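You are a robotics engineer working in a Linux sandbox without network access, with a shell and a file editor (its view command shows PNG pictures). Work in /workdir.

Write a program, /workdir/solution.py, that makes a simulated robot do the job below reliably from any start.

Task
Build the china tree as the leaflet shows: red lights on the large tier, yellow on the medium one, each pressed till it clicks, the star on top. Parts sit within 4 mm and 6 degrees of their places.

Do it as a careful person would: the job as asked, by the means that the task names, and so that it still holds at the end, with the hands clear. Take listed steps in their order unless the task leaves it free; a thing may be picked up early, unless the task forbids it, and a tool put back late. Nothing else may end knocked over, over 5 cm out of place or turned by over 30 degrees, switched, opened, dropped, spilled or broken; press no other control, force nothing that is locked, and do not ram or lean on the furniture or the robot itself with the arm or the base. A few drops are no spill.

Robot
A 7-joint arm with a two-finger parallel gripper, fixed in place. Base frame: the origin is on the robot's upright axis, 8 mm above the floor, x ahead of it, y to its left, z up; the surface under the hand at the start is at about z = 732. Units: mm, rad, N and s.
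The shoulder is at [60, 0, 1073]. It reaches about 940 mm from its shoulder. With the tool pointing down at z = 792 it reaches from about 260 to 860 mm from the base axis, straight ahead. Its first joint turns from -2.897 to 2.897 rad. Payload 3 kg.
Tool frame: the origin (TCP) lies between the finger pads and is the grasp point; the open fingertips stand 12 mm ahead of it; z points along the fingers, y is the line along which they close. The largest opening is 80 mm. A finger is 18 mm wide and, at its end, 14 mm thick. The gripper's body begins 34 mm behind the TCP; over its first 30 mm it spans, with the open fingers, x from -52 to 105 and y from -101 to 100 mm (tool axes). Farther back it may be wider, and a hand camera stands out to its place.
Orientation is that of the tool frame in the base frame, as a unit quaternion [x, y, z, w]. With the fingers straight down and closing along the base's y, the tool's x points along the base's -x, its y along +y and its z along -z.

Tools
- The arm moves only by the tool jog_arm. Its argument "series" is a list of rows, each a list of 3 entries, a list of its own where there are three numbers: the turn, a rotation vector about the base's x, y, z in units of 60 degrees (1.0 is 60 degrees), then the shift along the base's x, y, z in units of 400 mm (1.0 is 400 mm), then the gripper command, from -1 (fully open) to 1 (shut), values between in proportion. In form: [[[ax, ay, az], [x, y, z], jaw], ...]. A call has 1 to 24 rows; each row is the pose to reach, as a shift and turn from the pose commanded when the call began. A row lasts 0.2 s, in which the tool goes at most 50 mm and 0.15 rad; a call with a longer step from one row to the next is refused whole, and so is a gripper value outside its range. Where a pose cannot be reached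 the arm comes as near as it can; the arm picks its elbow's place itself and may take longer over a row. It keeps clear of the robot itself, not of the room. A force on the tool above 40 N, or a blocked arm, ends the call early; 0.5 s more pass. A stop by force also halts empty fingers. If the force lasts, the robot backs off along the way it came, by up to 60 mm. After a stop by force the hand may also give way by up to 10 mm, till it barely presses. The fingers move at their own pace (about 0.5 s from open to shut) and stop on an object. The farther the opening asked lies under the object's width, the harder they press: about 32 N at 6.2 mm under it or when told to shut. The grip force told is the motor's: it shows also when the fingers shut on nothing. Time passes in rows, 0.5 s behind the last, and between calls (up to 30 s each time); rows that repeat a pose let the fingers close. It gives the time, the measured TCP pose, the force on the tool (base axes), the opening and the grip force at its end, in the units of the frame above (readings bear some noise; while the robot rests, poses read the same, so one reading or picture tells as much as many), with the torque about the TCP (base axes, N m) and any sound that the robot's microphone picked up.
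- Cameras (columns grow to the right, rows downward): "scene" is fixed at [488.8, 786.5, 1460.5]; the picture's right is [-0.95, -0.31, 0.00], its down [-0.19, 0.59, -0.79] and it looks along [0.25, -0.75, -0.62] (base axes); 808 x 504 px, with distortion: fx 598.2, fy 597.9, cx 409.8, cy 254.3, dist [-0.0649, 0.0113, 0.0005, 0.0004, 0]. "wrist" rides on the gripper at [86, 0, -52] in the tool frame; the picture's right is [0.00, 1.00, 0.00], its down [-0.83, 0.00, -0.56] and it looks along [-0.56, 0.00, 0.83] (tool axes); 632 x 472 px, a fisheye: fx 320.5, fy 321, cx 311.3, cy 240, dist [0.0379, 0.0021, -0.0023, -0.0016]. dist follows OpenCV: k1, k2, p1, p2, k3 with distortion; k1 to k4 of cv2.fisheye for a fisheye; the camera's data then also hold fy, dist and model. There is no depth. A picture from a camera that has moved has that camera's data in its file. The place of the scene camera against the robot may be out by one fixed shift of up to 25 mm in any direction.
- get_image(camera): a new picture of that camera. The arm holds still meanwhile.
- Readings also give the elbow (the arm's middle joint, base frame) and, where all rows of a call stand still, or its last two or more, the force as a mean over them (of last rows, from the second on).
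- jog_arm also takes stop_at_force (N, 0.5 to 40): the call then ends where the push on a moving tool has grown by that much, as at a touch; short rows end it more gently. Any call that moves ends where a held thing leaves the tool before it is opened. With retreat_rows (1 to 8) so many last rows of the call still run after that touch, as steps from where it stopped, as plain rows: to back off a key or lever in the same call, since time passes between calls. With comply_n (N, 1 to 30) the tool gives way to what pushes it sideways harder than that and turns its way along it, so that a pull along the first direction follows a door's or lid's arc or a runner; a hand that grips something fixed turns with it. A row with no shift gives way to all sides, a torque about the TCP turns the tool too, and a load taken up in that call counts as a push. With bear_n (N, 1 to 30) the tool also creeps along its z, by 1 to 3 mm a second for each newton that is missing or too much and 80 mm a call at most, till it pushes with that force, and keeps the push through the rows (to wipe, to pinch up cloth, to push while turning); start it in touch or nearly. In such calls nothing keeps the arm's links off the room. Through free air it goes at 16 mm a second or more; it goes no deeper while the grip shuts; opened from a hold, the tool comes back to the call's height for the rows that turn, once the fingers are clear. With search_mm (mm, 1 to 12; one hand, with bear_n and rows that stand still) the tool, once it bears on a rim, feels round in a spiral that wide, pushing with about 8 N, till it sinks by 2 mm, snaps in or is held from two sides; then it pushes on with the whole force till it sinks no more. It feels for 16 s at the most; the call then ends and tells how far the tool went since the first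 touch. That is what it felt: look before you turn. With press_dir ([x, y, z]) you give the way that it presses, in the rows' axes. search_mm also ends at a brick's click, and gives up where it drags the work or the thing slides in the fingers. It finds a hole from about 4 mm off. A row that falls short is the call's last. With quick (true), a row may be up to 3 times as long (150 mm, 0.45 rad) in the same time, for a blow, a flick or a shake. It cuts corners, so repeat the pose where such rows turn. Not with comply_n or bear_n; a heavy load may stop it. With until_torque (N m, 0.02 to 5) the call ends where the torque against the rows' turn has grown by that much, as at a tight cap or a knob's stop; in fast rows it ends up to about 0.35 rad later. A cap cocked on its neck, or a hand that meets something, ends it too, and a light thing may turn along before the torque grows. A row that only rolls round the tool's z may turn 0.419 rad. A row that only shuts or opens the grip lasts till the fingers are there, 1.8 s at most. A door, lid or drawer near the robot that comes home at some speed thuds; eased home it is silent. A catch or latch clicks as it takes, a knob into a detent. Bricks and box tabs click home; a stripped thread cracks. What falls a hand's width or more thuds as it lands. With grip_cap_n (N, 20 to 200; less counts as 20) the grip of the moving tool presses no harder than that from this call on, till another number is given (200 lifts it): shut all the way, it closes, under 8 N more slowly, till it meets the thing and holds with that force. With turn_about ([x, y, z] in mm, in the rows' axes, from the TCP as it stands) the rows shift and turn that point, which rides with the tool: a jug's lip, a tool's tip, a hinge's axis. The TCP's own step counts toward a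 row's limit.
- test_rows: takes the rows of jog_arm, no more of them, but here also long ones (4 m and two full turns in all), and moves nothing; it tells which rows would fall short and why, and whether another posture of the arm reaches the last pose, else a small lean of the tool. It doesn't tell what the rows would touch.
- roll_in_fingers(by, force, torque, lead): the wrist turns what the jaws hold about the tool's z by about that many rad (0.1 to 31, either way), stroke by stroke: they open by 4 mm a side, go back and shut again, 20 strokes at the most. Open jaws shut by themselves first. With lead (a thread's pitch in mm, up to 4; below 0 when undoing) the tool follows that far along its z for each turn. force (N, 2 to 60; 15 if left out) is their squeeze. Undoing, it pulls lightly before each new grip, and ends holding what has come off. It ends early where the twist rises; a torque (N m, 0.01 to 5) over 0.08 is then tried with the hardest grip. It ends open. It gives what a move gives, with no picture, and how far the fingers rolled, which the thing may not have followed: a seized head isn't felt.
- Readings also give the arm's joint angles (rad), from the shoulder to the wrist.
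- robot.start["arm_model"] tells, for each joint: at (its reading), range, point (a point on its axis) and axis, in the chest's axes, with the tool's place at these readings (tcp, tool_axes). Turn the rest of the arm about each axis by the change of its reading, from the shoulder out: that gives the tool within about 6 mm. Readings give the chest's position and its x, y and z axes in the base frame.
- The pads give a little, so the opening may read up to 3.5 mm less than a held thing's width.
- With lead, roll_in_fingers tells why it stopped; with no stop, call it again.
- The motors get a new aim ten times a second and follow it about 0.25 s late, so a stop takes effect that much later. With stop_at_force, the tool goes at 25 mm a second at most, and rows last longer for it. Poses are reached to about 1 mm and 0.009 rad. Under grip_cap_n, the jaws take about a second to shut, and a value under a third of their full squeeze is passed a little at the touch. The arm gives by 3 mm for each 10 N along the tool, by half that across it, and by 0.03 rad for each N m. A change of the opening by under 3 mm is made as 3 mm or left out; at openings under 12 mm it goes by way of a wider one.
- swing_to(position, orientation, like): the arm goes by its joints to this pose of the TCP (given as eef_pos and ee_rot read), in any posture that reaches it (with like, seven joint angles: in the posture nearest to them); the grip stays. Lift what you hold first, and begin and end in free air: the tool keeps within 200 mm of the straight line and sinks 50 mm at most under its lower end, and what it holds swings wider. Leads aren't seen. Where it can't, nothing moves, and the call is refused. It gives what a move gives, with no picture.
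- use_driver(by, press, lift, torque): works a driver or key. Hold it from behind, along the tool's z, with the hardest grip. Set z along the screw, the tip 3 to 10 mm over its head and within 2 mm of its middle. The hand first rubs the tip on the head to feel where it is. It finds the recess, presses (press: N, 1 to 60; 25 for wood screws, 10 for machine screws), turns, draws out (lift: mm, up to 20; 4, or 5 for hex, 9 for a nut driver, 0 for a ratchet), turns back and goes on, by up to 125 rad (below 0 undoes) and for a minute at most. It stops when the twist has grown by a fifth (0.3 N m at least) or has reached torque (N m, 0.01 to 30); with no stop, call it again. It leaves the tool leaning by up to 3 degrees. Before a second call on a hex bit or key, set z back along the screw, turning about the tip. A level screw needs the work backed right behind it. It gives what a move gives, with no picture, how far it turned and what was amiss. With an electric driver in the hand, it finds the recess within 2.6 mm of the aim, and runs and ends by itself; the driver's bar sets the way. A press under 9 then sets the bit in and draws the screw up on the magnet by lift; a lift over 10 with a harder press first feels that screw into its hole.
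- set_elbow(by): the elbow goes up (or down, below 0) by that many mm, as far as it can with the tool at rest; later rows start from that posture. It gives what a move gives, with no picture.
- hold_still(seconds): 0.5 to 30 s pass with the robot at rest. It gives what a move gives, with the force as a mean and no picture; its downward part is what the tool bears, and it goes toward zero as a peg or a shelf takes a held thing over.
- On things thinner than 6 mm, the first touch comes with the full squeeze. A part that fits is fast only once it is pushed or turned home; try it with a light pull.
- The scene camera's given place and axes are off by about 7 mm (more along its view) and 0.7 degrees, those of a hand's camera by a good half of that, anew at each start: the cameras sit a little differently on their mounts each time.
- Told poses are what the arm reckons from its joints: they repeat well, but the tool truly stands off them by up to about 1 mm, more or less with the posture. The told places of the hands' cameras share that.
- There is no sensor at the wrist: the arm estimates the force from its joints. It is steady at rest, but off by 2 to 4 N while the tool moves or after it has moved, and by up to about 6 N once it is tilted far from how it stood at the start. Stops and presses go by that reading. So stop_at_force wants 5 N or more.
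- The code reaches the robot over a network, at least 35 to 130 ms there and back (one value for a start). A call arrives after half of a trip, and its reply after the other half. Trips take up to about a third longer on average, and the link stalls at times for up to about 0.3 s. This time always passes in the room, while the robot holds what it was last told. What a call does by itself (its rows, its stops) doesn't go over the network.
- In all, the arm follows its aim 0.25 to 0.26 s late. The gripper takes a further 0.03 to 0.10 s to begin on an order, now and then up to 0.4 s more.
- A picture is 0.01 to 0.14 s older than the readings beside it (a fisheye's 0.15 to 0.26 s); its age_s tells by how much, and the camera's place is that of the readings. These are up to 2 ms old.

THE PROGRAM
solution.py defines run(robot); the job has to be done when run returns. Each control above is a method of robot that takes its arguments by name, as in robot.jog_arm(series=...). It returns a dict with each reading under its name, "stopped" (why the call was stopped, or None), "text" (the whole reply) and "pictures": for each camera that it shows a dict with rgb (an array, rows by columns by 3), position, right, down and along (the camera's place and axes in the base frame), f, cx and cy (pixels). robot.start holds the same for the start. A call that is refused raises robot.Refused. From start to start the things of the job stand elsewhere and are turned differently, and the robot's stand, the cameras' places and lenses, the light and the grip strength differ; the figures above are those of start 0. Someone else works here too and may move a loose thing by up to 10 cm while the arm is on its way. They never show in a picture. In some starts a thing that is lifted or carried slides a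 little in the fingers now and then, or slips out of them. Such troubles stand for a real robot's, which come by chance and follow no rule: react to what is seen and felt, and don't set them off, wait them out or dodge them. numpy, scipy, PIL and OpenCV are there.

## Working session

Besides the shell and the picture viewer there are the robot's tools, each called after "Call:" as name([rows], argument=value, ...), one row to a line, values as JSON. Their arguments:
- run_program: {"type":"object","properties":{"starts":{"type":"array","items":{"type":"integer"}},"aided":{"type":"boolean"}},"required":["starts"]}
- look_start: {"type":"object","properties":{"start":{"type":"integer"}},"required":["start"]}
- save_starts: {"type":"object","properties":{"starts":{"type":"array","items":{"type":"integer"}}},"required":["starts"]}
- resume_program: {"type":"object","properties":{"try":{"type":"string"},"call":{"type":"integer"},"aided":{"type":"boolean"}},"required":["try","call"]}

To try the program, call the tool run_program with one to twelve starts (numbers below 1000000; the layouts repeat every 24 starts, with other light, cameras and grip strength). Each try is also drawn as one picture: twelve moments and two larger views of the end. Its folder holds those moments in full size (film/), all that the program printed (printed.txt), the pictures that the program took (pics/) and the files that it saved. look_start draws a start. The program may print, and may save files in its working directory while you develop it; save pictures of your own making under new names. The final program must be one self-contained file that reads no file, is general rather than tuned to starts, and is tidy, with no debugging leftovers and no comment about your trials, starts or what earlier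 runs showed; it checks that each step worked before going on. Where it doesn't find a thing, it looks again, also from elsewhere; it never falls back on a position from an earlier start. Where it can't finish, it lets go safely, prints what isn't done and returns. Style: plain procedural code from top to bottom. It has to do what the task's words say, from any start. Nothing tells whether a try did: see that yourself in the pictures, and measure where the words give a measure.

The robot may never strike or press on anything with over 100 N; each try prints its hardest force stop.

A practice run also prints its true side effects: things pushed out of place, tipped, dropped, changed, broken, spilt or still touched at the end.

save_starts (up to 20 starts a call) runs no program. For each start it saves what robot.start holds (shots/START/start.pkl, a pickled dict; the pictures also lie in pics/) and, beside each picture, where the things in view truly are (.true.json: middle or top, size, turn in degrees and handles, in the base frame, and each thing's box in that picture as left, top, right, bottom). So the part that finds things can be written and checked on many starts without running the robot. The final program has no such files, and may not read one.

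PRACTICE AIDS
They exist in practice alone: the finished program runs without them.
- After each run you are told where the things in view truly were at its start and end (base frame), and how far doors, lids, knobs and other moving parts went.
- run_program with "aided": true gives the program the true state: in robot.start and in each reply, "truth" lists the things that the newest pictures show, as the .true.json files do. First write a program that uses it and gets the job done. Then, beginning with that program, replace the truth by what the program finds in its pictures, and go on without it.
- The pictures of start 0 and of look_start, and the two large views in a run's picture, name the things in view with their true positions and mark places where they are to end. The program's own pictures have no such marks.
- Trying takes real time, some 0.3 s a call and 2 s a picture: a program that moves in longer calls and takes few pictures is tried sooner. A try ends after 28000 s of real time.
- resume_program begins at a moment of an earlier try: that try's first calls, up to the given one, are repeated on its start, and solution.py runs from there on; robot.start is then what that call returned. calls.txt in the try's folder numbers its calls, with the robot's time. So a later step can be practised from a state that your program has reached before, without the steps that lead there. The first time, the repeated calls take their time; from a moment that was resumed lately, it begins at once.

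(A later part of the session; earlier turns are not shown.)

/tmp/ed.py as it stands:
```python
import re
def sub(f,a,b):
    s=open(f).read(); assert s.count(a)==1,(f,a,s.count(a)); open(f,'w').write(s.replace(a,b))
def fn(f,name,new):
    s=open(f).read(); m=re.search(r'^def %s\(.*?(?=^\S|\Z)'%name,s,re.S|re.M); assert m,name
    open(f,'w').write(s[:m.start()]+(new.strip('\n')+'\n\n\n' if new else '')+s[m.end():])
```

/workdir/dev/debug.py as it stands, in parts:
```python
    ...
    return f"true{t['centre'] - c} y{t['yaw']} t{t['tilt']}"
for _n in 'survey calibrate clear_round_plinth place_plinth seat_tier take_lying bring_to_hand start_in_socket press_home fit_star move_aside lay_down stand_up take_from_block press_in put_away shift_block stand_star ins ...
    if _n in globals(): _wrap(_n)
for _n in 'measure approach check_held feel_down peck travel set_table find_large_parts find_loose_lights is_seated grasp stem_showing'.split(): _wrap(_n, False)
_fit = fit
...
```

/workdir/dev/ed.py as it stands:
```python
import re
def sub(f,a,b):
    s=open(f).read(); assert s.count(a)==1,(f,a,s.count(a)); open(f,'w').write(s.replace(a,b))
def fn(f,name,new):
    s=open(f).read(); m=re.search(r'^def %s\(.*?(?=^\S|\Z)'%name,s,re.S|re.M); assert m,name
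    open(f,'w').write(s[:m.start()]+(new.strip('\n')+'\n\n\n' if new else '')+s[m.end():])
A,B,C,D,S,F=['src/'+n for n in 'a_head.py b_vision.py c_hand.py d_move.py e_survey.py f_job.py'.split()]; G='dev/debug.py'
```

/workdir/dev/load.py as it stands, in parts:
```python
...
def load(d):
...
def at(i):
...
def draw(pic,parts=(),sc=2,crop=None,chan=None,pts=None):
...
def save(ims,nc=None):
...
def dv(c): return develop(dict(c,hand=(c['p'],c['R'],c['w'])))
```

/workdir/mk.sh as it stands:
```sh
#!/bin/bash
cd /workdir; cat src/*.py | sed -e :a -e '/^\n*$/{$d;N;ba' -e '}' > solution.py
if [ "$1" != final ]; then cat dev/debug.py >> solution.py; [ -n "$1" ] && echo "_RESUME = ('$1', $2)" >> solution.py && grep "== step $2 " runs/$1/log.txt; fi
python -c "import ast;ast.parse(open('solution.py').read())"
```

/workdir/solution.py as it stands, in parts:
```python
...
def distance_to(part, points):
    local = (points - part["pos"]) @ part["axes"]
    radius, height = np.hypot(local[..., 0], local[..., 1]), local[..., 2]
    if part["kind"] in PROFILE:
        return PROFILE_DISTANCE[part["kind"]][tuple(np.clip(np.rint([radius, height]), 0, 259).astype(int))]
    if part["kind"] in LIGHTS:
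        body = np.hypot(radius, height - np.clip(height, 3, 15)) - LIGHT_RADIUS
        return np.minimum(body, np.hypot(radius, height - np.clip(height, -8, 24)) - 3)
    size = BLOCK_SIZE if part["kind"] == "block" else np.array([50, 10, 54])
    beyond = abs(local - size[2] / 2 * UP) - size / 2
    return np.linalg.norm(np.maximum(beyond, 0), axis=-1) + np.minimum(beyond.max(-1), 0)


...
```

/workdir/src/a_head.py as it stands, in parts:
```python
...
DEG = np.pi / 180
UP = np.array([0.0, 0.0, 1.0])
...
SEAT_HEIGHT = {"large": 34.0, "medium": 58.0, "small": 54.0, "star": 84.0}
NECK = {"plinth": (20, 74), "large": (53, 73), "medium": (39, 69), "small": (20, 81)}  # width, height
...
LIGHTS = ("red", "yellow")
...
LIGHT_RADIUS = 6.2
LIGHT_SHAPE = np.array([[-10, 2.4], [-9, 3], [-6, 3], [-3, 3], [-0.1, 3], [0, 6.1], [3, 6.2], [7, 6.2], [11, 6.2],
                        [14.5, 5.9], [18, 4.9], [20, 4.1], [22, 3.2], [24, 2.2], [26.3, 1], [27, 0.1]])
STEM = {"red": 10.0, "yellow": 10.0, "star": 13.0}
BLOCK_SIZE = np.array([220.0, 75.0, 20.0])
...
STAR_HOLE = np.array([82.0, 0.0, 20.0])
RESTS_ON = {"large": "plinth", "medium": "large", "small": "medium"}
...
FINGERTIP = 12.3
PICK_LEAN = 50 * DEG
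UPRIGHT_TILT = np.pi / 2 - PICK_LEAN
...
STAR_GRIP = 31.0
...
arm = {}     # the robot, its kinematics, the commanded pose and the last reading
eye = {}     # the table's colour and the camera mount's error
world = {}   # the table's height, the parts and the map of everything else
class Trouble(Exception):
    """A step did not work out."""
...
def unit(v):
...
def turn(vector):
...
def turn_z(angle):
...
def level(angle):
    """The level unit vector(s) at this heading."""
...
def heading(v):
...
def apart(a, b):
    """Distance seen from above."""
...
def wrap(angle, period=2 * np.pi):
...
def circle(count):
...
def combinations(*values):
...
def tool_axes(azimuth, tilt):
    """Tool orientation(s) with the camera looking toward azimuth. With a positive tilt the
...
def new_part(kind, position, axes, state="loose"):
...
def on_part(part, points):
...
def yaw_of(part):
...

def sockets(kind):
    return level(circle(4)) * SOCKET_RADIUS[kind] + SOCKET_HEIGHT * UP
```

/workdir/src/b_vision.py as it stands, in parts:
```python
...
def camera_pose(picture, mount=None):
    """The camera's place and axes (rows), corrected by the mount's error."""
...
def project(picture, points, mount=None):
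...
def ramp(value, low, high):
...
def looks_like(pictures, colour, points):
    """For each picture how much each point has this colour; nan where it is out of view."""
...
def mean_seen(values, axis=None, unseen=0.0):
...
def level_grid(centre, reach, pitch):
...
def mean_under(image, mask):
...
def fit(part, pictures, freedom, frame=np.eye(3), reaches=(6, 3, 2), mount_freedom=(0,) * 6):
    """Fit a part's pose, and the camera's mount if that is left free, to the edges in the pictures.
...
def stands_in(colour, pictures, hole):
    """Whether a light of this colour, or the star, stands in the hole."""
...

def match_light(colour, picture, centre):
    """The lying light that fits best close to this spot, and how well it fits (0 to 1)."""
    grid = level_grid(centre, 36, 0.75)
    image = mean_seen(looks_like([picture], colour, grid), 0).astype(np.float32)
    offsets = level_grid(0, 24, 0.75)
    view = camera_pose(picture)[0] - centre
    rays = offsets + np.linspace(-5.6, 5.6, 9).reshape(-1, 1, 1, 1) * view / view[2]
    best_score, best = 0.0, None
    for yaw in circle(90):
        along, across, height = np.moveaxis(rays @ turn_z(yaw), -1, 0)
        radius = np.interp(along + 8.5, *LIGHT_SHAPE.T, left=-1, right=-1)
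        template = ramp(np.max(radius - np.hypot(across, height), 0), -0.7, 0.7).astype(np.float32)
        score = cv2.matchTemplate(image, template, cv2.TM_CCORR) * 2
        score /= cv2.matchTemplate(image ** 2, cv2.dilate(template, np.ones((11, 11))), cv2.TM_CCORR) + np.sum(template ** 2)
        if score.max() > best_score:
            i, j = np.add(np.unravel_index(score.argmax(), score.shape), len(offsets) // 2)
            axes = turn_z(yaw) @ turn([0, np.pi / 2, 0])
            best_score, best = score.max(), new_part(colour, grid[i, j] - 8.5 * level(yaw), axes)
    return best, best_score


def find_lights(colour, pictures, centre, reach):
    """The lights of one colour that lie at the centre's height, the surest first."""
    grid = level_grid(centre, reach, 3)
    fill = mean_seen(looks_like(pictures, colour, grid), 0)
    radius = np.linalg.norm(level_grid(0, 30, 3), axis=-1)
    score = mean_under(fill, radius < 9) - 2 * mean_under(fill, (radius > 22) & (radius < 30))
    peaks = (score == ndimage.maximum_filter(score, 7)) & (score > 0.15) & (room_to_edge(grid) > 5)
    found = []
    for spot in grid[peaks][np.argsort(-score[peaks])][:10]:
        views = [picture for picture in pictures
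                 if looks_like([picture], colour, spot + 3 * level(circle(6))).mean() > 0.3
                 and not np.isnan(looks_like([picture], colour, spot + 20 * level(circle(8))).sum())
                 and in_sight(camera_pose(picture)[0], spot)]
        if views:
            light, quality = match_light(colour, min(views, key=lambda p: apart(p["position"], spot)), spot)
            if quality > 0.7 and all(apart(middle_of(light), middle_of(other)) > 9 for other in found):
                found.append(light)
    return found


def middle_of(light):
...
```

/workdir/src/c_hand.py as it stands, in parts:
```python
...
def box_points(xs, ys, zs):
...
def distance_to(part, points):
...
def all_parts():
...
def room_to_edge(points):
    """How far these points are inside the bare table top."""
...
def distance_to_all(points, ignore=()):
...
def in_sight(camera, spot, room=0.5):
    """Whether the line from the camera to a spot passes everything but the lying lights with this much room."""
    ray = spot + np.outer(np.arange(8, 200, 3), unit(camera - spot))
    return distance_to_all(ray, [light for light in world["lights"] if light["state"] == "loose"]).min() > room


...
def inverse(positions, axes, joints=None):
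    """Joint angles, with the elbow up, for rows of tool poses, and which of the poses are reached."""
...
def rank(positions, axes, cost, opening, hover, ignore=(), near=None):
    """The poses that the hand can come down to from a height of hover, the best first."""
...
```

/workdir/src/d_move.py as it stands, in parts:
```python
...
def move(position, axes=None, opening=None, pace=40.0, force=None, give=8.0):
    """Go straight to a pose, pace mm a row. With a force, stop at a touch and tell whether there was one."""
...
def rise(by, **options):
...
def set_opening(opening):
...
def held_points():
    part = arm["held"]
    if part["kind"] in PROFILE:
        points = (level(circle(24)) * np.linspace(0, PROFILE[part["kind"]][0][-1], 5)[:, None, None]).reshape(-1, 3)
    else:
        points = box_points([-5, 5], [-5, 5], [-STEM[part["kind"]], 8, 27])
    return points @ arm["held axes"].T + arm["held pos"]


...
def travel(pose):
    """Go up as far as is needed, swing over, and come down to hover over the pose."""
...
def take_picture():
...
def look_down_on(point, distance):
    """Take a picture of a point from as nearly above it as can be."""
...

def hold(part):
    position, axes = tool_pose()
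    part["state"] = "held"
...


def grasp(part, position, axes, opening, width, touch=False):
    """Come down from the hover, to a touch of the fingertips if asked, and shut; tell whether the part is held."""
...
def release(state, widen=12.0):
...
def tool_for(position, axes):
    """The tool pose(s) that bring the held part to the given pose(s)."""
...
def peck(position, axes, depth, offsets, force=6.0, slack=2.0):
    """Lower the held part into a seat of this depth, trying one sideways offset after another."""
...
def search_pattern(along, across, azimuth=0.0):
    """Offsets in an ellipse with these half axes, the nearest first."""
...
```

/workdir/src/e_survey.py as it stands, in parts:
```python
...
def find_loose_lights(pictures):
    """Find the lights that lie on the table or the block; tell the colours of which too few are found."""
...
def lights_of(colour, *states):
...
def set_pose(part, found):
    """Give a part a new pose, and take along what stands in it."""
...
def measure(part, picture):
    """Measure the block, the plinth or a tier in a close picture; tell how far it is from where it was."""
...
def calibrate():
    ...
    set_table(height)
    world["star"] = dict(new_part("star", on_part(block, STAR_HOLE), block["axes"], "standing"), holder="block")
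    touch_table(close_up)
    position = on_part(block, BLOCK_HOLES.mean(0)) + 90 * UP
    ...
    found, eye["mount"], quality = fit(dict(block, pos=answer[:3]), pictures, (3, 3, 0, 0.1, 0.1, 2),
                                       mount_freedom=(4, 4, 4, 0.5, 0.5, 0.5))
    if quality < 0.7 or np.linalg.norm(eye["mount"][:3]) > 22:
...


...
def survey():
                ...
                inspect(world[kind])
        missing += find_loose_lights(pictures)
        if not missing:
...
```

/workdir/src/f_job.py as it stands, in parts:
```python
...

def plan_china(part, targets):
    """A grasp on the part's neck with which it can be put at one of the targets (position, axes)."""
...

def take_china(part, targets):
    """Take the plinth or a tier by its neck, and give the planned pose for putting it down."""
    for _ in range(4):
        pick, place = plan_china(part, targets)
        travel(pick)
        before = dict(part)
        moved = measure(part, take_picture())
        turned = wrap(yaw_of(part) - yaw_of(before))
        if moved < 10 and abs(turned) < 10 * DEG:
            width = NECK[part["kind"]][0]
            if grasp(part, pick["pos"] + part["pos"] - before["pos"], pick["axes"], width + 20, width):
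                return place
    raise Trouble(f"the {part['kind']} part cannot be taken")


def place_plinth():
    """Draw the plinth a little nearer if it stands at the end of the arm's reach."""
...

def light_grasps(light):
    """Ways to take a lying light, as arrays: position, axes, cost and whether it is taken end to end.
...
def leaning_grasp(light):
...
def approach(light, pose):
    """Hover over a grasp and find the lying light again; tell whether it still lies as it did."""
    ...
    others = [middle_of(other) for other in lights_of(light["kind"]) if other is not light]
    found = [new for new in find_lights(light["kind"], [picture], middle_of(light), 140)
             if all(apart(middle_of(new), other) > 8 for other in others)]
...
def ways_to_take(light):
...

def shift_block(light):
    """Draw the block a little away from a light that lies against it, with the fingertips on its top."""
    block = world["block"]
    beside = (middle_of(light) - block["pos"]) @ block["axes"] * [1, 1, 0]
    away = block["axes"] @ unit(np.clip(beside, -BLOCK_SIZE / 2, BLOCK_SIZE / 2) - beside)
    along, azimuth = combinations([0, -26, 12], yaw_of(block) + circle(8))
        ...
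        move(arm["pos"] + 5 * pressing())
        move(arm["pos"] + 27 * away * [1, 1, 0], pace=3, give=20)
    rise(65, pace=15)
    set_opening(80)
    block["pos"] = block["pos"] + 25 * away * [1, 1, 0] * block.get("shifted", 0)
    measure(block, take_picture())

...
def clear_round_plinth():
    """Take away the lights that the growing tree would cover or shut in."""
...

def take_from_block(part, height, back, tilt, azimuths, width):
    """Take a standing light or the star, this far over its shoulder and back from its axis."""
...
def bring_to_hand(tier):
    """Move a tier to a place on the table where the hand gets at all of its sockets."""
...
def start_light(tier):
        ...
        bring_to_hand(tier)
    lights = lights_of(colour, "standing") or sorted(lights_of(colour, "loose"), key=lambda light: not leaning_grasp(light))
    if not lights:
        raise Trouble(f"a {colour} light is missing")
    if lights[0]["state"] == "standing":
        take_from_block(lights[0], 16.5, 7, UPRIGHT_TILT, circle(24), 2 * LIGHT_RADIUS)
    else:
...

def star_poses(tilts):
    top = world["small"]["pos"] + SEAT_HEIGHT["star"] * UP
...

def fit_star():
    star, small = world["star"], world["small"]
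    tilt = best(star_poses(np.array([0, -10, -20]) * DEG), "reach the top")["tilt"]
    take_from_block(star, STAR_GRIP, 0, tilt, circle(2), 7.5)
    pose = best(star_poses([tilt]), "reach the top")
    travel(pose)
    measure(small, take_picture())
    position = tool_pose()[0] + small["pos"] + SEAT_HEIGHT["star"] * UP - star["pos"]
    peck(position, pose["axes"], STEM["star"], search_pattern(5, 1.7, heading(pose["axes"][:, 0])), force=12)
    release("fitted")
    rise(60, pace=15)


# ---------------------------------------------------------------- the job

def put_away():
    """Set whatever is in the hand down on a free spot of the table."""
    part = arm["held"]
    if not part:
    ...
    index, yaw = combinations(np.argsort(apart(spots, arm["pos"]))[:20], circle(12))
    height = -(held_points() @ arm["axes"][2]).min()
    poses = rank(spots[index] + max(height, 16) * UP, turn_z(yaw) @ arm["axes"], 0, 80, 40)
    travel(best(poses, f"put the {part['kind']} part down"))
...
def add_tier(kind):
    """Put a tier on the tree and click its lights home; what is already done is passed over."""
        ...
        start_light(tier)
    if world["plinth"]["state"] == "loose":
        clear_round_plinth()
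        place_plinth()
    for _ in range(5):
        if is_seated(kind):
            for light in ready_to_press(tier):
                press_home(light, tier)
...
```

View /workdir/v/s.png

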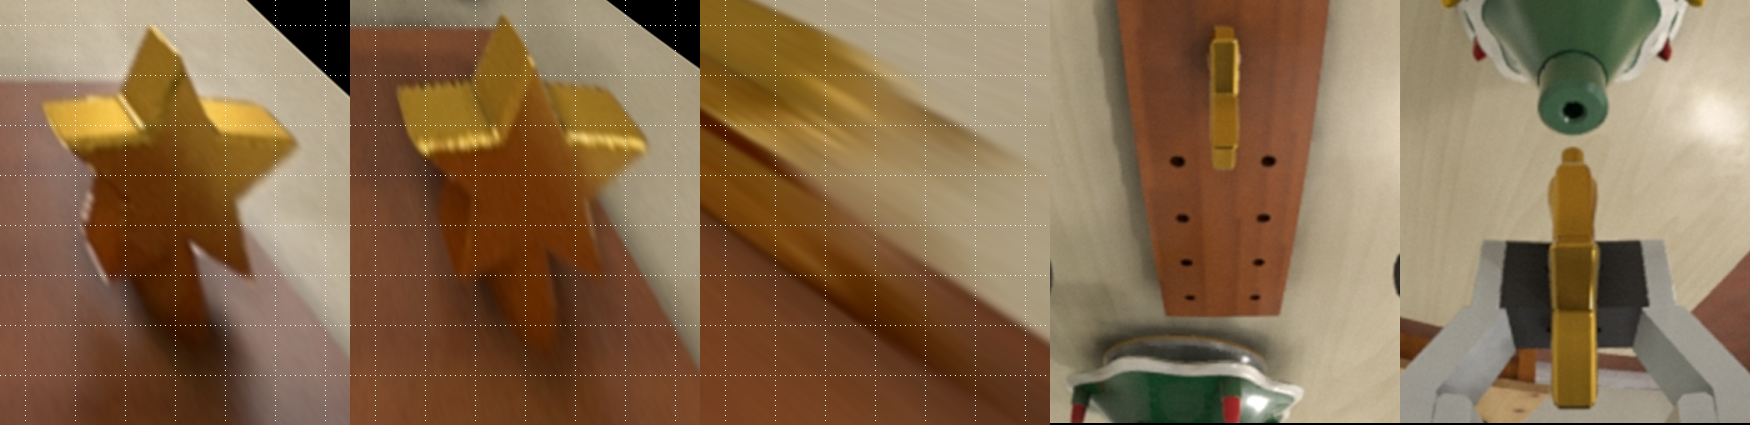

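```bash
cd /workdir && cp -r src /tmp/src_034 && cat > /tmp/e.py <<'E'
exec(open('dev/ed.py').read())
# calibration gauge
sub(S,"mount_freedom=(4, 4, 4, 0.5, 0.5, 0.5))","mount_freedom=(4, 4, 4, 0.5, 0.5, 0))")
# shapes
sub(A,'''STEM = {''','''LYING = np.array([[0.0, 0, 1], [1, 0, 0], [0, 1, 0]])
STAR_RADIUS = 26.0
STAR_MIDDLE = 28.0
STEM = {''')
sub(A,'''def sockets(kind):''','''def middle_of(part):
    return on_part(part, (STAR_MIDDLE if part["kind"] == "star" else 8.5) * UP)


def depth_in(kind, points):
    """How far inside a light or the star these points of its own frame are."""
    x, y, z = np.moveaxis(points, -1, 0)
    if kind != "star":
        return np.interp(z, *LIGHT_SHAPE.T, left=-1, right=-1) - np.hypot(x, y)
    stalk = np.interp(z, [-STEM[kind], -0.1, 0, STAR_MIDDLE], [3, 3, 6, 6], left=-1, right=-1) - np.hypot(x, y)
    angle, flank = abs(wrap(np.arctan2(x, z - STAR_MIDDLE), 72 * DEG)), 23 * DEG
    plate = STAR_RADIUS * np.sin(flank) - np.hypot(x, z - STAR_MIDDLE) * np.sin(angle + flank)
    return np.maximum(stalk, np.minimum(plate, 4 - abs(y)))


def sockets(kind):''')
fn(B,'middle_of','')
fn(B,'match_light','''
def match_lying(kind, picture, centre):
    """The lying light or star that fits best close to this spot, and how well it fits (0 to 1)."""
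    middle = middle_of(new_part(kind, np.zeros(3), np.eye(3)))
    offsets = level_grid(0, middle[2] + STEM[kind] + 5.5, 0.75)
    grid = level_grid(centre, offsets.max() + 12, 0.75)
    image = mean_seen(looks_like([picture], kind, grid), 0).astype(np.float32)
    view = camera_pose(picture)[0] - centre
    rays = offsets + np.linspace(-5.6, 5.6, 9).reshape(-1, 1, 1, 1) * view / view[2]
    best_score, best = 0.0, None
    for axes in turn_z(circle(90)) @ LYING:
        template = ramp(depth_in(kind, rays @ axes + middle).max(0), -0.7, 0.7).astype(np.float32)
        score = cv2.matchTemplate(image, template, cv2.TM_CCORR) * 2
        score /= cv2.matchTemplate(image ** 2, cv2.dilate(template, np.ones((11, 11))), cv2.TM_CCORR) + np.sum(template ** 2)
        if score.max() > best_score:
            i, j = np.add(np.unravel_index(score.argmax(), score.shape), len(offsets) // 2)
            best_score, best = score.max(), new_part(kind, grid[i, j] - axes @ middle, axes)
    return best, best_score
''')
fn(B,'find_lights','''
def find_lying(kind, pictures, centre, reach):
    """The lights of one colour, or the star, lying at the centre's height; the surest first."""
    grid = level_grid(centre, reach, 3)
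    fill = mean_seen(looks_like(pictures, kind, grid), 0)
    radius = np.linalg.norm(level_grid(0, 30, 3), axis=-1)
    score = mean_under(fill, radius < 9) - 2 * mean_under(fill, (radius > 22) & (radius < 30))
    peaks = (score == ndimage.maximum_filter(score, 7)) & (score > 0.15) & (room_to_edge(grid) > 5)
    found = []
    for spot in grid[peaks][np.argsort(-score[peaks])][:10]:
        views = [picture for picture in pictures
                 if looks_like([picture], kind, spot + 3 * level(circle(6))).mean() > 0.3
                 and not np.isnan(looks_like([picture], kind, spot + 20 * level(circle(8))).sum())
                 and in_sight(camera_pose(picture)[0], spot)]
        if views:
            part, quality = match_lying(kind, min(views, key=lambda p: apart(p["position"], spot)), spot)
            if quality > 0.7 and all(apart(middle_of(part), middle_of(other)) > 9 for other in found):
                found.append(part)
    return found
''')
sub(C,'''    """Whether the line from the camera to a spot passes everything but the lying lights with this much room."""''','''    """Whether the line from the camera to a spot passes all but the small lying parts with this much room."""''')
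sub(C,'''    return distance_to_all(ray, [light for light in world["lights"] if light["state"] == "loose"]).min() > room''','''    lying = [part for part in all_parts() if part["kind"] in STEM and part["state"] == "loose"]
    return distance_to_all(ray, lying).min() > room''')
fn(S,'find_loose_lights','''
def find_loose(kind, pictures):
    """The lights of one colour, or the star, lying on the table or on the block."""
    block, found = world["block"], []
    for part in find_lying(kind, pictures, world["centre"] + LIGHT_RADIUS * UP, 750):
        around = np.fmax.reduce(looks_like(pictures, "wood", middle_of(part) + 26 * level(circle(24))))
        if apart(part["pos"], arm["shoulder"]) < 920 and mean_seen(around) > 0.3:
            found.append(part)
    upright = [part for part in all_parts() if part["kind"] in STEM and part["state"] != "loose"]
    for part in find_lying(kind, pictures, block["pos"] + (BLOCK_SIZE[2] + LIGHT_RADIUS) * UP, 140):
        alone = all(apart(middle_of(part), middle_of(other)) > 25 for other in found + upright)
        if alone and distance_to(block, middle_of(part)) < LIGHT_RADIUS + 0.5:
            found.append(part)
    return found


def find_small_parts(pictures):
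    """Find the loose lights, and the star if it has fallen; tell what is not found."""
    world["lights"] = [light for light in world["lights"] if light["state"] != "loose"]
    for colour in LIGHTS:
        world["lights"] += find_loose(colour, pictures)[:4 - len(lights_of(colour))]
    missing = [colour for colour in LIGHTS if len(lights_of(colour)) < 4]
    if world["star"]["state"] == "loose":
        found = [star_in_block()] if stands_in("star", pictures, star_in_block()["pos"]) else find_loose("star", pictures)
        if not found:
            return missing + ["star"]
        world["star"] = found[0]
    return missing


def star_in_block():
    block = world["block"]
    return dict(new_part("star", on_part(block, STAR_HOLE), block["axes"], "standing"), holder="block")
''')
sub(S,'''dict(new_part("star", on_part(block, STAR_HOLE), block["axes"], "standing"), holder="block")
    touch_table''','''star_in_block()
    touch_table''')
sub(S,"missing += find_loose_lights(pictures)","missing += find_small_parts(pictures)")
sub(G,"find_loose_lights","find_small_parts")
sub(G,"stand_star inspect","take_fallen_star inspect")
sub(F,"find_lights(light","find_lying(light")
# block
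sub(F,'''        move(arm["pos"] + 27 * away * [1, 1, 0], pace=3, give=20)
''','''        move(arm["pos"] + 27 * away, pace=3, give=20)
        set_pose(block, dict(block, pos=block["pos"] + 25 * away))
''')
sub(F,'''    block["pos"] = block["pos"] + 25 * away * [1, 1, 0] * block.get("shifted", 0)
''','')
sub(F,'''away = block["axes"] @ unit(''','''away = turn_z(yaw_of(block)) @ unit(''')
# planning
fn(F,'plan_china','''
def place_poses(part, position, axes, targets, opening, hover):
    """The poses in which a hand that takes the part at this pose brings it to one of the targets (position, axes)."""
    places, turns = (np.array(column) for column in zip(*targets))
    turns = turns @ part["axes"].T
    return rank(places + turns @ (position - part["pos"]), turns @ axes, 0, opening, hover, [part],
                inverse(position[None], axes[None])[0][0])


def plan_carrying(part, picks, targets, opening, hover):
    """Pairs of poses for taking a part and for bringing it to one of the targets, the best first."""
    plans = [(pick, place) for pick in picks[:12]
             for place in place_poses(part, pick["pos"], pick["axes"], targets, opening, hover)[:1]]
    return sorted(plans, key=lambda plan: plan[0]["cost"] + 2 * plan[1]["cost"])


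def neck_grasps(part):
    width, height = NECK[part["kind"]]
    azimuth, tilt = combinations(circle(24), np.array([-40, -32, -24, -16, -8, 0, 8, 16]) * DEG)
    return rank(on_part(part, np.outer(height + 5 * abs(tilt), UP)), part["axes"] @ tool_axes(azimuth, tilt),
                4 * abs(tilt) + 4 * np.maximum(tilt, 0), width + 20, 70, [part])
''')
fn(F,'take_china','''
def take_china(part, targets):
    """Take the plinth or a tier by its neck, and give the planned pose for putting it down."""
    width = NECK[part["kind"]][0]
    for _ in range(4):
        plans = plan_carrying(part, neck_grasps(part), targets, width + 20, 70)
        pick, place = best(plans, f"move the {part['kind']} part")
        travel(pick)
        before = dict(part)
        if measure(part, take_picture()) < 10 and abs(wrap(yaw_of(part) - yaw_of(before))) < 10 * DEG:
            if grasp(part, pick["pos"] + part["pos"] - before["pos"], pick["axes"], width + 20, width):
                return place
    raise Trouble(f"the {part['kind']} part cannot be taken")
''')
fn(F,'place_poses','')
fn(F,'plan_carrying','''
def plan_carrying(part, picks, targets, opening, hover):
    """Pairs of poses for taking a part and for bringing it to one of the targets (position, axes), the best first."""
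    positions, axes = (np.array(column) for column in zip(*targets))
    turns, plans = axes @ part["axes"].T, []
    for pick in picks[:12]:
        places = rank(positions + turns @ (pick["pos"] - part["pos"]), turns @ pick["axes"], 0, opening, hover,
                      [part], pick["joints"])
        plans += [(pick, place) for place in places[:1]]
    return sorted(plans, key=lambda plan: plan[0]["cost"] + 2 * plan[1]["cost"])
''')
fn(F,'star_poses','''
def star_grasps(star):
    """Ways to take the lying star across two of its points, as arrays: position, axes, cost and
    whether these are the two points that are level once it stands."""
    point, side, tilt = combinations(circle(5), circle(2), TILTS)
    azimuth = heading(star["axes"][:, 2]) + point
    positions = over_table(middle_of(star) + 8 * level(azimuth), azimuth + side, tilt)
    return positions, tool_axes(azimuth + side, tilt), abs(tilt), point == 0


def take_fallen_star(star, targets):
    """Take the lying star for the top of the tree; where it may lean on something, lay it in the open first."""
    for _ in range(6):
        positions, axes, cost, square = star_grasps(star)
        picks, plans = rank(positions, axes, cost, 58, 85, [star]), []
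        if distance_to_all(middle_of(star), [star]) > 45:
            plans = plan_carrying(star, [pick for pick in picks if square[pick["index"]]], targets, 62, 35)
        pick, place = plans[0] if plans else (best(picks, "take the star"), None)
        if approach(star, pick):
            positions, axes, _, _ = star_grasps(star)
            if grasp(star, positions[pick["index"]], axes[pick["index"]], 58, 49, touch=True):
                if place:
                    return place
                put_away()
    raise Trouble("the star cannot be taken")


def take_standing_star(star, targets):
    azimuth, tilt = combinations(yaw_of(star) + circle(2), np.array([0, -10, -20]) * DEG)
    picks = rank(star["pos"] + STAR_GRIP * UP, tool_axes(azimuth, tilt), 8 * abs(tilt), 18, 70, [star])
    pick, place = best(plan_carrying(star, picks, targets, 20, 35), "bring the star to the top")
    take_from_block(star, pick, 7.5)
    return place
''')
fn(F,'fit_star','''
def fit_star():
    star, small = world["star"], world["small"]
    targets = [(on_part(small, SEAT_HEIGHT["star"] * UP), axes) for axes in turn_z(yaw_of(world["medium"]) + circle(4))]
    if star["state"] != "fitted":
        standing = star["state"] == "standing"
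        place = take_standing_star(star, targets) if standing else take_fallen_star(star, targets)
        travel(place)
        if standing:
            measure(small, take_picture())
        position, axes = tool_for(small["pos"] + SEAT_HEIGHT["star"] * UP, targets[place["index"]][1])
        peck(position, axes, STEM["star"], search_pattern(5, 2.5, heading(axes[:, 1]) + np.pi / 2), force=12)
        release("fitted")
        rise(60, pace=15)
    if not stands_in("star", [look_down_on(targets[0][0], 190)], targets[0][0]):
        star["state"] = "loose"
        raise Trouble("the star does not stand on the top")
'''.replace('on_part(small, SEAT_HEIGHT["star"] * UP)','small["pos"] + SEAT_HEIGHT["star"] * UP'))
fn(F,'take_from_block','''
def take_from_block(part, pick, width):
    """Draw a standing light or the star out of the block."""
    offset = pick["pos"] - part["pos"]
    travel(pick)
    picture = take_picture()
    if measure(world["block"], picture) > 6:
        raise Trouble("the block has moved")
    if not stands_in(part["kind"], [picture], part["pos"]):
        part["state"] = "loose"
        raise Trouble(f"the {part['kind']} part does not stand in the block")
    if not grasp(part, part["pos"] + offset, pick["axes"], width + 10, width):
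        raise Trouble(f"the {part['kind']} part cannot be taken from the block")
    rise(18, pace=8)


def take_standing(light):
    """Take a light from the block with the hand tilted as it is at the sockets."""
    picks = rank(light["pos"] + 16.5 * UP - 7 * level(circle(24)), tool_axes(circle(24), UPRIGHT_TILT), 0, 22, 70, [light])
    take_from_block(light, best(picks, "reach into the block"), 2 * LIGHT_RADIUS)
''')
sub(F,'''        take_from_block(lights[0], 16.5, 7, UPRIGHT_TILT, circle(24), 2 * LIGHT_RADIUS)''','''        take_standing(lights[0])''')
sub(F,'''    lights = lights_of(colour, "standing") or sorted(lights_of(colour, "loose"), key=lambda light: not leaning_grasp(light))
''','''    loose = lights_of(colour, "loose")
    lights = lights_of(colour, "standing") or list(filter(leaning_grasp, loose)) or list(filter(ways_to_take, loose)) or loose
''')
fn(F,'light_grasps','''
def over_table(spots, azimuth, tilt):
    """Where the tilted tool is with its fingertips on the table and its pads beside these spots of a lying part."""
    height = FINGERTIP * np.cos(tilt) + 9 * abs(np.sin(tilt)) - LIGHT_RADIUS
    return spots - 3 * np.sin(tilt)[:, None] * level(azimuth) + np.outer(height, UP)


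def light_grasps(light):
    """Ways to take a lying light, as arrays: position, axes, cost and whether it is taken end to end.
    The first way is the one that leans over its tip."""
    ways = [(0, 0, -PICK_LEAN, 10.7, 0)]
    ways += [(quarter, skew, tilt, along, 0) for quarter in (0, 2) for tilt in TILTS
             for along, skew in ((7, 0), (2, 0), (12, 0), (7, -20), (7, 20))]
    ways += [(quarter, skew, tilt, 8.5, aside) for quarter in (1, 3) for tilt in TILTS
             for aside in np.linspace(-5.6, 5.6, 9) for skew in range(-18, 19, 6) if abs(aside) + abs(skew) / 3 < 7.7]
    quarter, skew, tilt, along, aside = np.array(ways).T
    axis = light["axes"][:, 2]
    azimuth = heading(axis) + (90 * quarter + skew) * DEG
    positions = over_table(light["pos"] + np.outer(along, axis) + aside[:, None] * level(azimuth), azimuth, tilt)
    endwise = quarter % 2 == 1
    cost = abs(tilt) + abs(along - 7) / 5 + abs(aside) / 3 + abs(skew) / 10 + 5 * endwise
    return positions, tool_axes(azimuth, tilt), cost, endwise
''')
sub(A,'''PICK_LEAN =''','''TILTS = np.array([0, -45, -35, -25, -12, 12, 24]) * DEG
PICK_LEAN =''')
# taking the large tier off again
sub(F,'''            shift_block(light)
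''','''            shift_block(light)
        under_tree = world["large"]["state"] == "fitted" and apart(middle_of(light), world["large"]["pos"]) < 200
        if under_tree and (tries == 3 or not ways_to_take(light)):
            bring_to_hand(world["large"])
''')
sub(F,'''    if world["plinth"]["state"] == "loose":
        clear_round_plinth()
        place_plinth()
''','''    if world["plinth"]["state"] == "loose":
        clear_round_plinth()
        place_plinth()
    elif world[RESTS_ON[kind]]["state"] == "loose":
        add_tier(RESTS_ON[kind])
''')
# put away as it was picked
sub(D,'''            hold(part)
            return True''','''            arm["grasp axes"] = axes
            hold(part)
            return True''')
sub(F,'''    height = -(held_points() @ arm["axes"][2]).min()
    poses = rank(spots[index] + max(height, 16) * UP, turn_z(yaw) @ arm["axes"], 0, 80, 40)''','''    height = -(held_points() @ arm["grasp axes"][2]).min()
    poses = rank(spots[index] + max(height, 15) * UP, turn_z(yaw) @ arm["grasp axes"], 0, 80, 40)''')
sub(D,'''        points = box_points([-5, 5], [-5, 5], [-STEM[part["kind"]], 8, 27])''','''        half, top = (STAR_RADIUS, STAR_MIDDLE + STAR_RADIUS) if part["kind"] == "star" else (5, 27)
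        points = box_points([-half, 0, half], [-5, 5], [-STEM[part["kind"]], 8, top])''')
open(G,'a').write('''_DROP = None
_tfb = take_from_block
def take_from_block(part, *a):
    global _DROP
    _tfb(part, *a)
    if _DROP and part['kind'] == 'star':
        move(arm['pos'] + _DROP[:3], turn(np.array(_DROP[3:]) * DEG) @ arm['axes']); _DROP = None
        set_opening(40); rise(60); set_opening(0)
''')
E
python /tmp/e.py && cat > /tmp/a.py <<'E'
exec(open('dev/load.py').read())
import glob
for d in sorted(glob.glob('runs/034*')+glob.glob('runs/033_start1[0-47-9]')):
    load(d[5:]); 
    at(10); eye['mount']=np.zeros(6)
    pics=[dv(c) for c in P[7:10]]; block=P[7]['world']['block']; places=[]
    for p in pics: measure(block,p); places.append(block['pos'])
    equations = [np.hstack([np.eye(3), -picture["axes"].T]) for picture in pics] + [[[0, 0, 9, 0, 0, 0]]]
    answer = np.linalg.lstsq(np.concatenate(equations), np.append(places, 9 * world["table"]), rcond=None)[0]
    eye["mount"][:3] += answer[3:]
    found, eye["mount"], quality = fit(dict(block, pos=answer[:3]), pics, (3, 3, 0, 0.1, 0.1, 2), mount_freedom=(4, 4, 4, 0.5, 0.5, 0))
    ov=[dv(c) for c in P[:6]]; h=star_in_block()['pos']
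    print(d[5:],P[10]['eye']['mount'],eye['mount'],round(quality,2),mean_seen(looks_like(ov,'star',h+np.outer([20,28,36],UP))).round(2),len(find_loose('star',ov)),[len(find_loose(c,ov)) for c in LIGHTS],[len(lights_of(c,'loose')) for c in LIGHTS])
E
python /tmp/a.py | sed 's/  */ /g'
```

```text
033_start10 [ 1.49 -0.19 2.89 -0. 0.22 0.31] [ 0.96 -0.2 2.9 -0. 0.42 0. ] 0.99 1.0 0 [4, 4] [4, 4]
033_start11 [-4.58 -3.45 -4.66 -0.47 -0.17 -0.01] [-4.57 -3.45 -4.66 -0.47 -0.17 0. ] 1.0 1.0 0 [4, 4] [4, 4]
033_start12 [ 0.03 -1.01 -1.76 -0.23 0.27 0.25] [-0.41 -1.01 -1.77 -0.23 0.43 0. ] 1.0 1.0 0 [3, 4] [3, 4]
033_start13 [-0.27 -2.19 -0.95 -0.27 -0.18 -0.3 ] [ 0.27 -2.18 -0.96 -0.27 -0.38 0. ] 1.0 0.97 0 [4, 4] [4, 4]
033_start14 [-0.58 -2.84 1.63 -0.26 0.11 0.27] [-1.13 -2.83 1.64 -0.25 0.31 0. ] 1.0 0.99 0 [4, 4] [4, 4]
033_start17 [-2.71 1.65 -2.38 0.27 0.46 0.13] [-2.93 1.64 -2.38 0.26 0.55 0. ] 1.0 1.0 0 [4, 4] [4, 4]
033_start18 [ -1.62 -5.8 -10.48 0.39 0.77 0.24] [ -2.14 -5.78 -10.48 0.39 0.94 0. ] 0.99 1.0 0 [3, 4] [3, 4]
033_start19 [ 3.95 -2.13 1.86 0.06 -0.63 0.92] [ 2.31 -2.2 1.82 0.06 -0.02 0. ] 1.0 0.9 0 [4, 5] [4, 4]
034_start12 [ 0.49 -0.7 -1.8 -0.16 0.09 0.4 ] [-0.25 -0.71 -1.8 -0.16 0.37 0. ] 1.0 1.0 0 [3, 4] [3, 4]
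034_start18 [ -1.55 -5.51 -10.7 0.47 0.72 0.35] [ -2.24 -5.49 -10.7 0.47 0.96 0. ] 0.99 1.0 0 [3, 4] [3, 4]
034_start20 [-1.18 -1.85 -2.22 -0.2 0.33 -0.07] [-1.05 -1.85 -2.23 -0.2 0.29 0. ] 1.0 0.97 0 [4, 4] [4, 4]
034_start21 [ -0.42 -1.44 -12.4 -0.28 -0.13 0.06] [ -0.55 -1.44 -12.4 -0.28 -0.08 0. ] 1.0 1.0 0 [4, 4] [4, 4]
034_start22 [-1.15 1.04 1.92 -0.24 1.42 -1.53] [ 1.57 1.14 1.94 -0.22 0.37 0. ] 1.0 1.0 0 [3, 5] [4, 4]
034_start23 [ 2.43 1.88 1.59 -0.24 -0.07 0.13] [ 2.24 1.91 1.59 -0.23 0. 0. ] 1.0 1.0 0 [4, 4] [4, 4]
034_start3 [-0.99 0.08 8.39 -0.13 -0.06 0.11] [-1.17 0.07 8.39 -0.14 0.02 0. ] 1.0 0.99 0 [4, 4] [4, 4]
034_start8 [-6.15 -1.55 7.16 -0.02 0.32 0.21] [-6.51 -1.53 7.17 -0.01 0.46 0. ] 0.99 0.99 0 [4, 4] [4, 4]
```

```bash
cd /workdir && cat > /tmp/a.py <<'E'
exec(open('dev/load.py').read())
_m=match_lying
def match_lying(k,p,c):
    r,q=_m(k,p,c); r['q']=q; r['p']=p; ALL.append(r); return r,q
ims=[]
for d in ('034_start22','033_start19','034_start12','034_start18'):
    load(d); at(10); ov=[dv(c) for c in P[:6]]; ALL=[]
    T={tuple(t['centre']):t['name'] for c in P[:10] for t in c['truth'] if 'light' in t['name']}
    F=[l for c in LIGHTS for l in find_loose(c,ov)]
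    for l in F:
        if min(apart(np.array(t),middle_of(l)) for t in T)>12:
            print(d,'false',l['kind'],middle_of(l),l['q'],room_to_edge(middle_of(l))); u=project(l['p'],middle_of(l)).clip(50,None); ims.append(draw(l['p'],[],2.5,crop=(u[0]-50,u[1]-50,u[0]+50,u[1]+50)))
    for t in T:
        t=np.array(t)
        if min(apart(t,middle_of(l)) for l in F)>12:
            print(d,'missed',t,[round(l['q'],2) for l in ALL if apart(t,middle_of(l))<15]); p=min([p for p in ov if not np.isnan(looks_like([p],'red',t[None]).sum())],key=lambda p:apart(p['position'],t)); u=project(p,t).clip(50,None)
            for ch in (None,'red'): ims.append(draw(p,[],2.5,chan=ch,crop=(u[0]-50,u[1]-50,u[0]+50,u[1]+50)))
    print(d,[round(float(l['q']),2) for l in F])
save(ims,4)
E
python /tmp/a.py | sed 's/  */ /g'
```

```text
034_start22 false red [853.21 181.47 750.4 ] 0.96764094 164.92422502470643
034_start22 false yellow [ 540.46 -202.53 750.4 ] 0.83596545 174.928556845359
034_start22 false yellow [860.71 102.72 750.4 ] 0.9572259 241.86773244895647
034_start22 false yellow [889.21 104.22 750.4 ] 0.9600539 228.0350850198276
034_start22 missed [338. 56. 750.] []Traceback (most recent call last):
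  File "/tmp/a.py", line 16, in <module>
    print(d,'missed',t,[round(l['q'],2) for l in ALL if apart(t,middle_of(l))<15]); p=min([p for p in ov if not np.isnan(looks_like([p],'red',t[None]).sum())],key=lambda p:apart(p['position'],t)); u=project(p,t).clip(50,None)
                                                                                      ~~~^^^^^^^^^^^^^^^^^^^^^^^^^^^^^^^^^^^^^^^^^^^^^^^^^^^^^^^^^^^^^^^^^^^^^^^^^^^^^^^^^^^^^^^^^^^^^^^^^^^^^^^^^^
ValueError: min() iterable argument is empty
```

View /workdir/v/s.png

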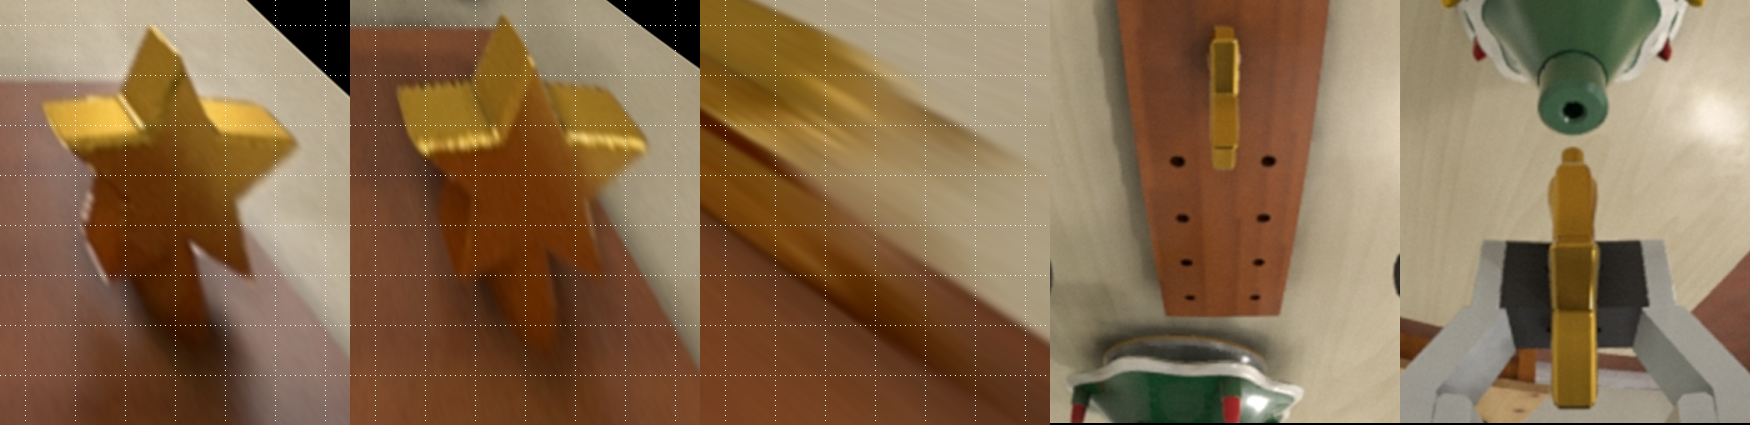

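```bash
cd /workdir && python - <<'E'
exec(open('dev/ed.py').read())
sub(C,"np.array([50, 10, 54])","np.array([56, 20, 56])")
E
cat > /tmp/a.py <<'E'
exec(open('dev/load.py').read())
for d in ('034_start22','033_start19'):
    load(d); at(10); ov=[dv(c) for c in P[:6]]; print(world['star']['pos'],[middle_of(l) for l in find_loose('yellow',ov)])
E
python /tmp/a.py; ./mk.sh 034_start3 5; echo "_DROP=[2,2,30,0,0,0]" >> solution.py; for s in 8 12 20 23; do grep '== step 5' runs/034_start$s/log.txt; done
```

```text
[ 537.07 -155.23  764.2 ] [array([487.96, 128.22, 750.4 ]), array([576.46, 233.22, 750.4 ]), array([767.71, 279.72, 750.4 ]), array([860.71, 102.72, 750.4 ]), array([889.21, 104.22, 750.4 ])]
[ 569.21 -181.66  757.51] [array([501.38,  89.09, 743.7 ]), array([ 484.88, -138.91,  743.7 ]), array([605.63, 170.09, 743.7 ]), array([616.13,  77.09, 743.7 ])]
 568 == step 5 the star
 560 == step 5 the star
 661 == step 5 the star
 565 == step 5 the star
 581 == step 5 the star
```

```bash
cd /workdir && cat > /tmp/a.py <<'E'
exec(open('dev/load.py').read())
load('034_start22'); at(10); ov=[dv(c) for c in P[:6]]
X=np.array([[860.71, 102.72, 750.4 ],[889.21, 104.22, 750.4 ]]); ims=[]
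for p in ov:
    u=project(p,X.mean(0)).clip(60,None); ims.append(draw(p,[],2,crop=(u[0]-60,u[1]-60,u[0]+60,u[1]+60),pts=X))
save([i for i in ims if i.size])
print([middle_of(l) for l in lights_of('yellow')])
E
python /tmp/a.py
```

```text
[array([487.96, 128.22, 750.4 ]), array([576.46, 233.22, 750.4 ]), array([767.71, 279.72, 750.4 ]), array([ 540.46, -202.53,  750.4 ])]
```

View /workdir/v/s.png

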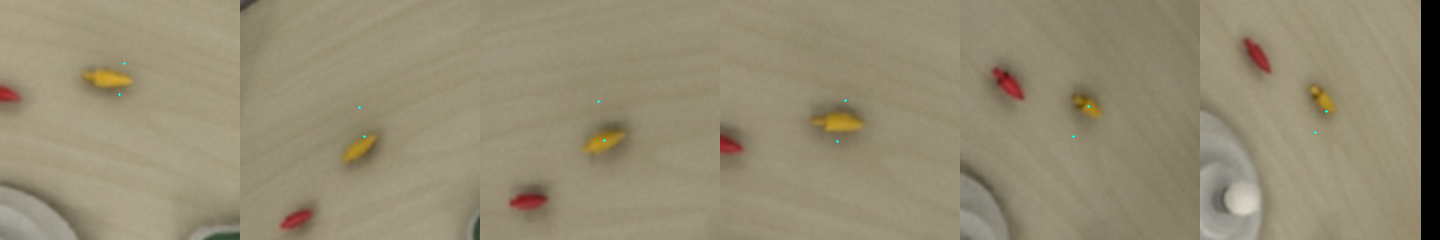

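Call:
resume_program(try="034_start3", call=568, aided=true)

```text
start 3: the program ran to its end; ended at 1106 s after 182 calls; force stops 2, the hardest at 40 N; side effects: none; picture: runs/035_start3/film.png
truly, at the start (base frame, mm): china tree plinth middle [291.0, 582.0, 777.0], turned 155.0 degrees; large tree tier middle [118.0, 803.0, 772.0], turned -54.0 degrees; medium tree tier middle [545.0, 548.0, 770.0], turned -35.0 degrees; small tree tier middle [619.0, 407.0, 775.0], turned -40.0 degrees; tree star middle [520.0, 347.0, 774.0], turned -40.0 degrees; red tree light middle [371.0, 686.0, 739.0], turned 154.0 degrees; red tree light middle [345.0, 272.0, 739.0], turned 84.0 degrees; red tree light middle [728.0, 459.0, 739.0], turned -119.0 degrees; yellow tree light middle [382.0, 337.0, 739.0], turned 48.0 degrees; yellow tree light middle [460.0, 728.0, 739.0], turned -66.0 degrees; yellow tree light middle [405.0, 757.0, 739.0], turned -156.0 degrees; yellow tree light middle [706.0, 325.0, 739.0], turned 60.0 degrees; drilled teak block middle [457.0, 400.0, 743.0], turned -40.0 degrees
truly, at the end (base frame, mm): china tree plinth middle [291.0, 582.0, 777.0], turned 155.0 degrees; large tree tier middle [291.0, 582.0, 806.0], turned -22.0 degrees; medium tree tier middle [291.0, 583.0, 862.0], turned -22.0 degrees; small tree tier middle [291.0, 584.0, 921.0], turned -21.0 degrees; tree star middle [514.0, 245.0, 760.0], turned 75.0 degrees; red tree light middle [373.0, 617.0, 800.0], turned 62.0 degrees; red tree light middle [326.0, 500.0, 800.0], turned -83.0 degrees; red tree light middle [209.0, 548.0, 800.0], turned 173.0 degrees; red tree light middle [257.0, 664.0, 800.0], turned 135.0 degrees; yellow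 tree light middle [314.0, 640.0, 858.0], turned 24.0 degrees; yellow tree light middle [234.0, 606.0, 859.0], turned 172.0 degrees; yellow tree light middle [268.0, 525.0, 858.0], turned -129.0 degrees; yellow tree light middle [349.0, 559.0, 858.0], turned 43.0 degrees; drilled teak block middle [457.0, 400.0, 743.0], turned -40.0 degrees
the star: the star part slipped out of the fingers
the star: a star light is not where it was
the star: a star light is not where it was
the star: a star light is not where it was
the star: a star light is not where it was
Not done: the star
```

```bash
cd /workdir && ./lg 035_start3 0 60 | head -30; cat > /tmp/a.py <<'E'
exec(open('dev/load.py').read())
load(sys.argv[1]); ims=[]
for c in P[1:9]:
    t=[t for t in c['truth'] if 'star' in t['name']][0]
    p=dv(c); u=project(p,np.array(t['centre'])).clip(50,None); ims.append(draw(p,[],1.6,crop=(u[0]-50,u[1]-50,u[0]+50,u[1]+50)))
print(t)
save([i for i in ims if i.size])
E
python /tmp/a.py 035_start3
```

```text
 0 == step 5 the star
 0 fit_star 
 0 take_from_block star@[519.9 348.9 753.5]/-39.7/0.1 pose[519.9 348.9 784.5] q[ 0.6 0.4 0. 2.1 0. 0.6 -1.8] c0.4 7.50
 3 measure block@[456.8 400.9 733.8]/-39.7/0.1 -> 0.41 q1.00 true[ 0.2 -0.9 -0.8] y-40.0 t0
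 5 feel_down 784.76 0 -> -0.06 
 6 grasp star@[519.9 348.5 753.8]/-39.7/0.1 [519.9 348.5 784.8] 17.50 7.50 -> True 
 9 ~~ in hand jog_arm tree s [30.5 54.1 53. ] -19.0 82 40.0
 10 ~~ moved jog_arm tree s [511.0, 288.0, 769.0] [ 3. -43. -9.] 94.0 144 tcp [521.5, 349.9, 892.3] 40.0
 11 !! fit_star Trouble('the star part slipped out of the fingers')
 11 survey 
 31 find_small_parts <6> -> ['star'] 
 52 find_small_parts <13> -> ['star'] 
 52 fit_star 
 52 take_fallen_star star@[522.2 350. 861.8]/-39.7/0.2 [(array([292.2, 584.5, 962.9]), array([[ 0.4, -0.9, 0. ],
 
 55 !! approach star@[522.2 350. 861.8]/-39.7/0.2 pose[518.5 342.8 895.9] q[ 0.6 0.2 -0. 2.1 0. 0.9 -0.5] c0.8 Trouble('a star light is not where it was')
 55 survey 
 
 
 
{'name': 'tree star', 'centre': [514.0, 245.0, 760.0], 'size': [49.0, 12.0, 67.0], 'yaw': 75.0, 'tilt': 144, 'foot_top_z': [719.0, 802.0]}
```

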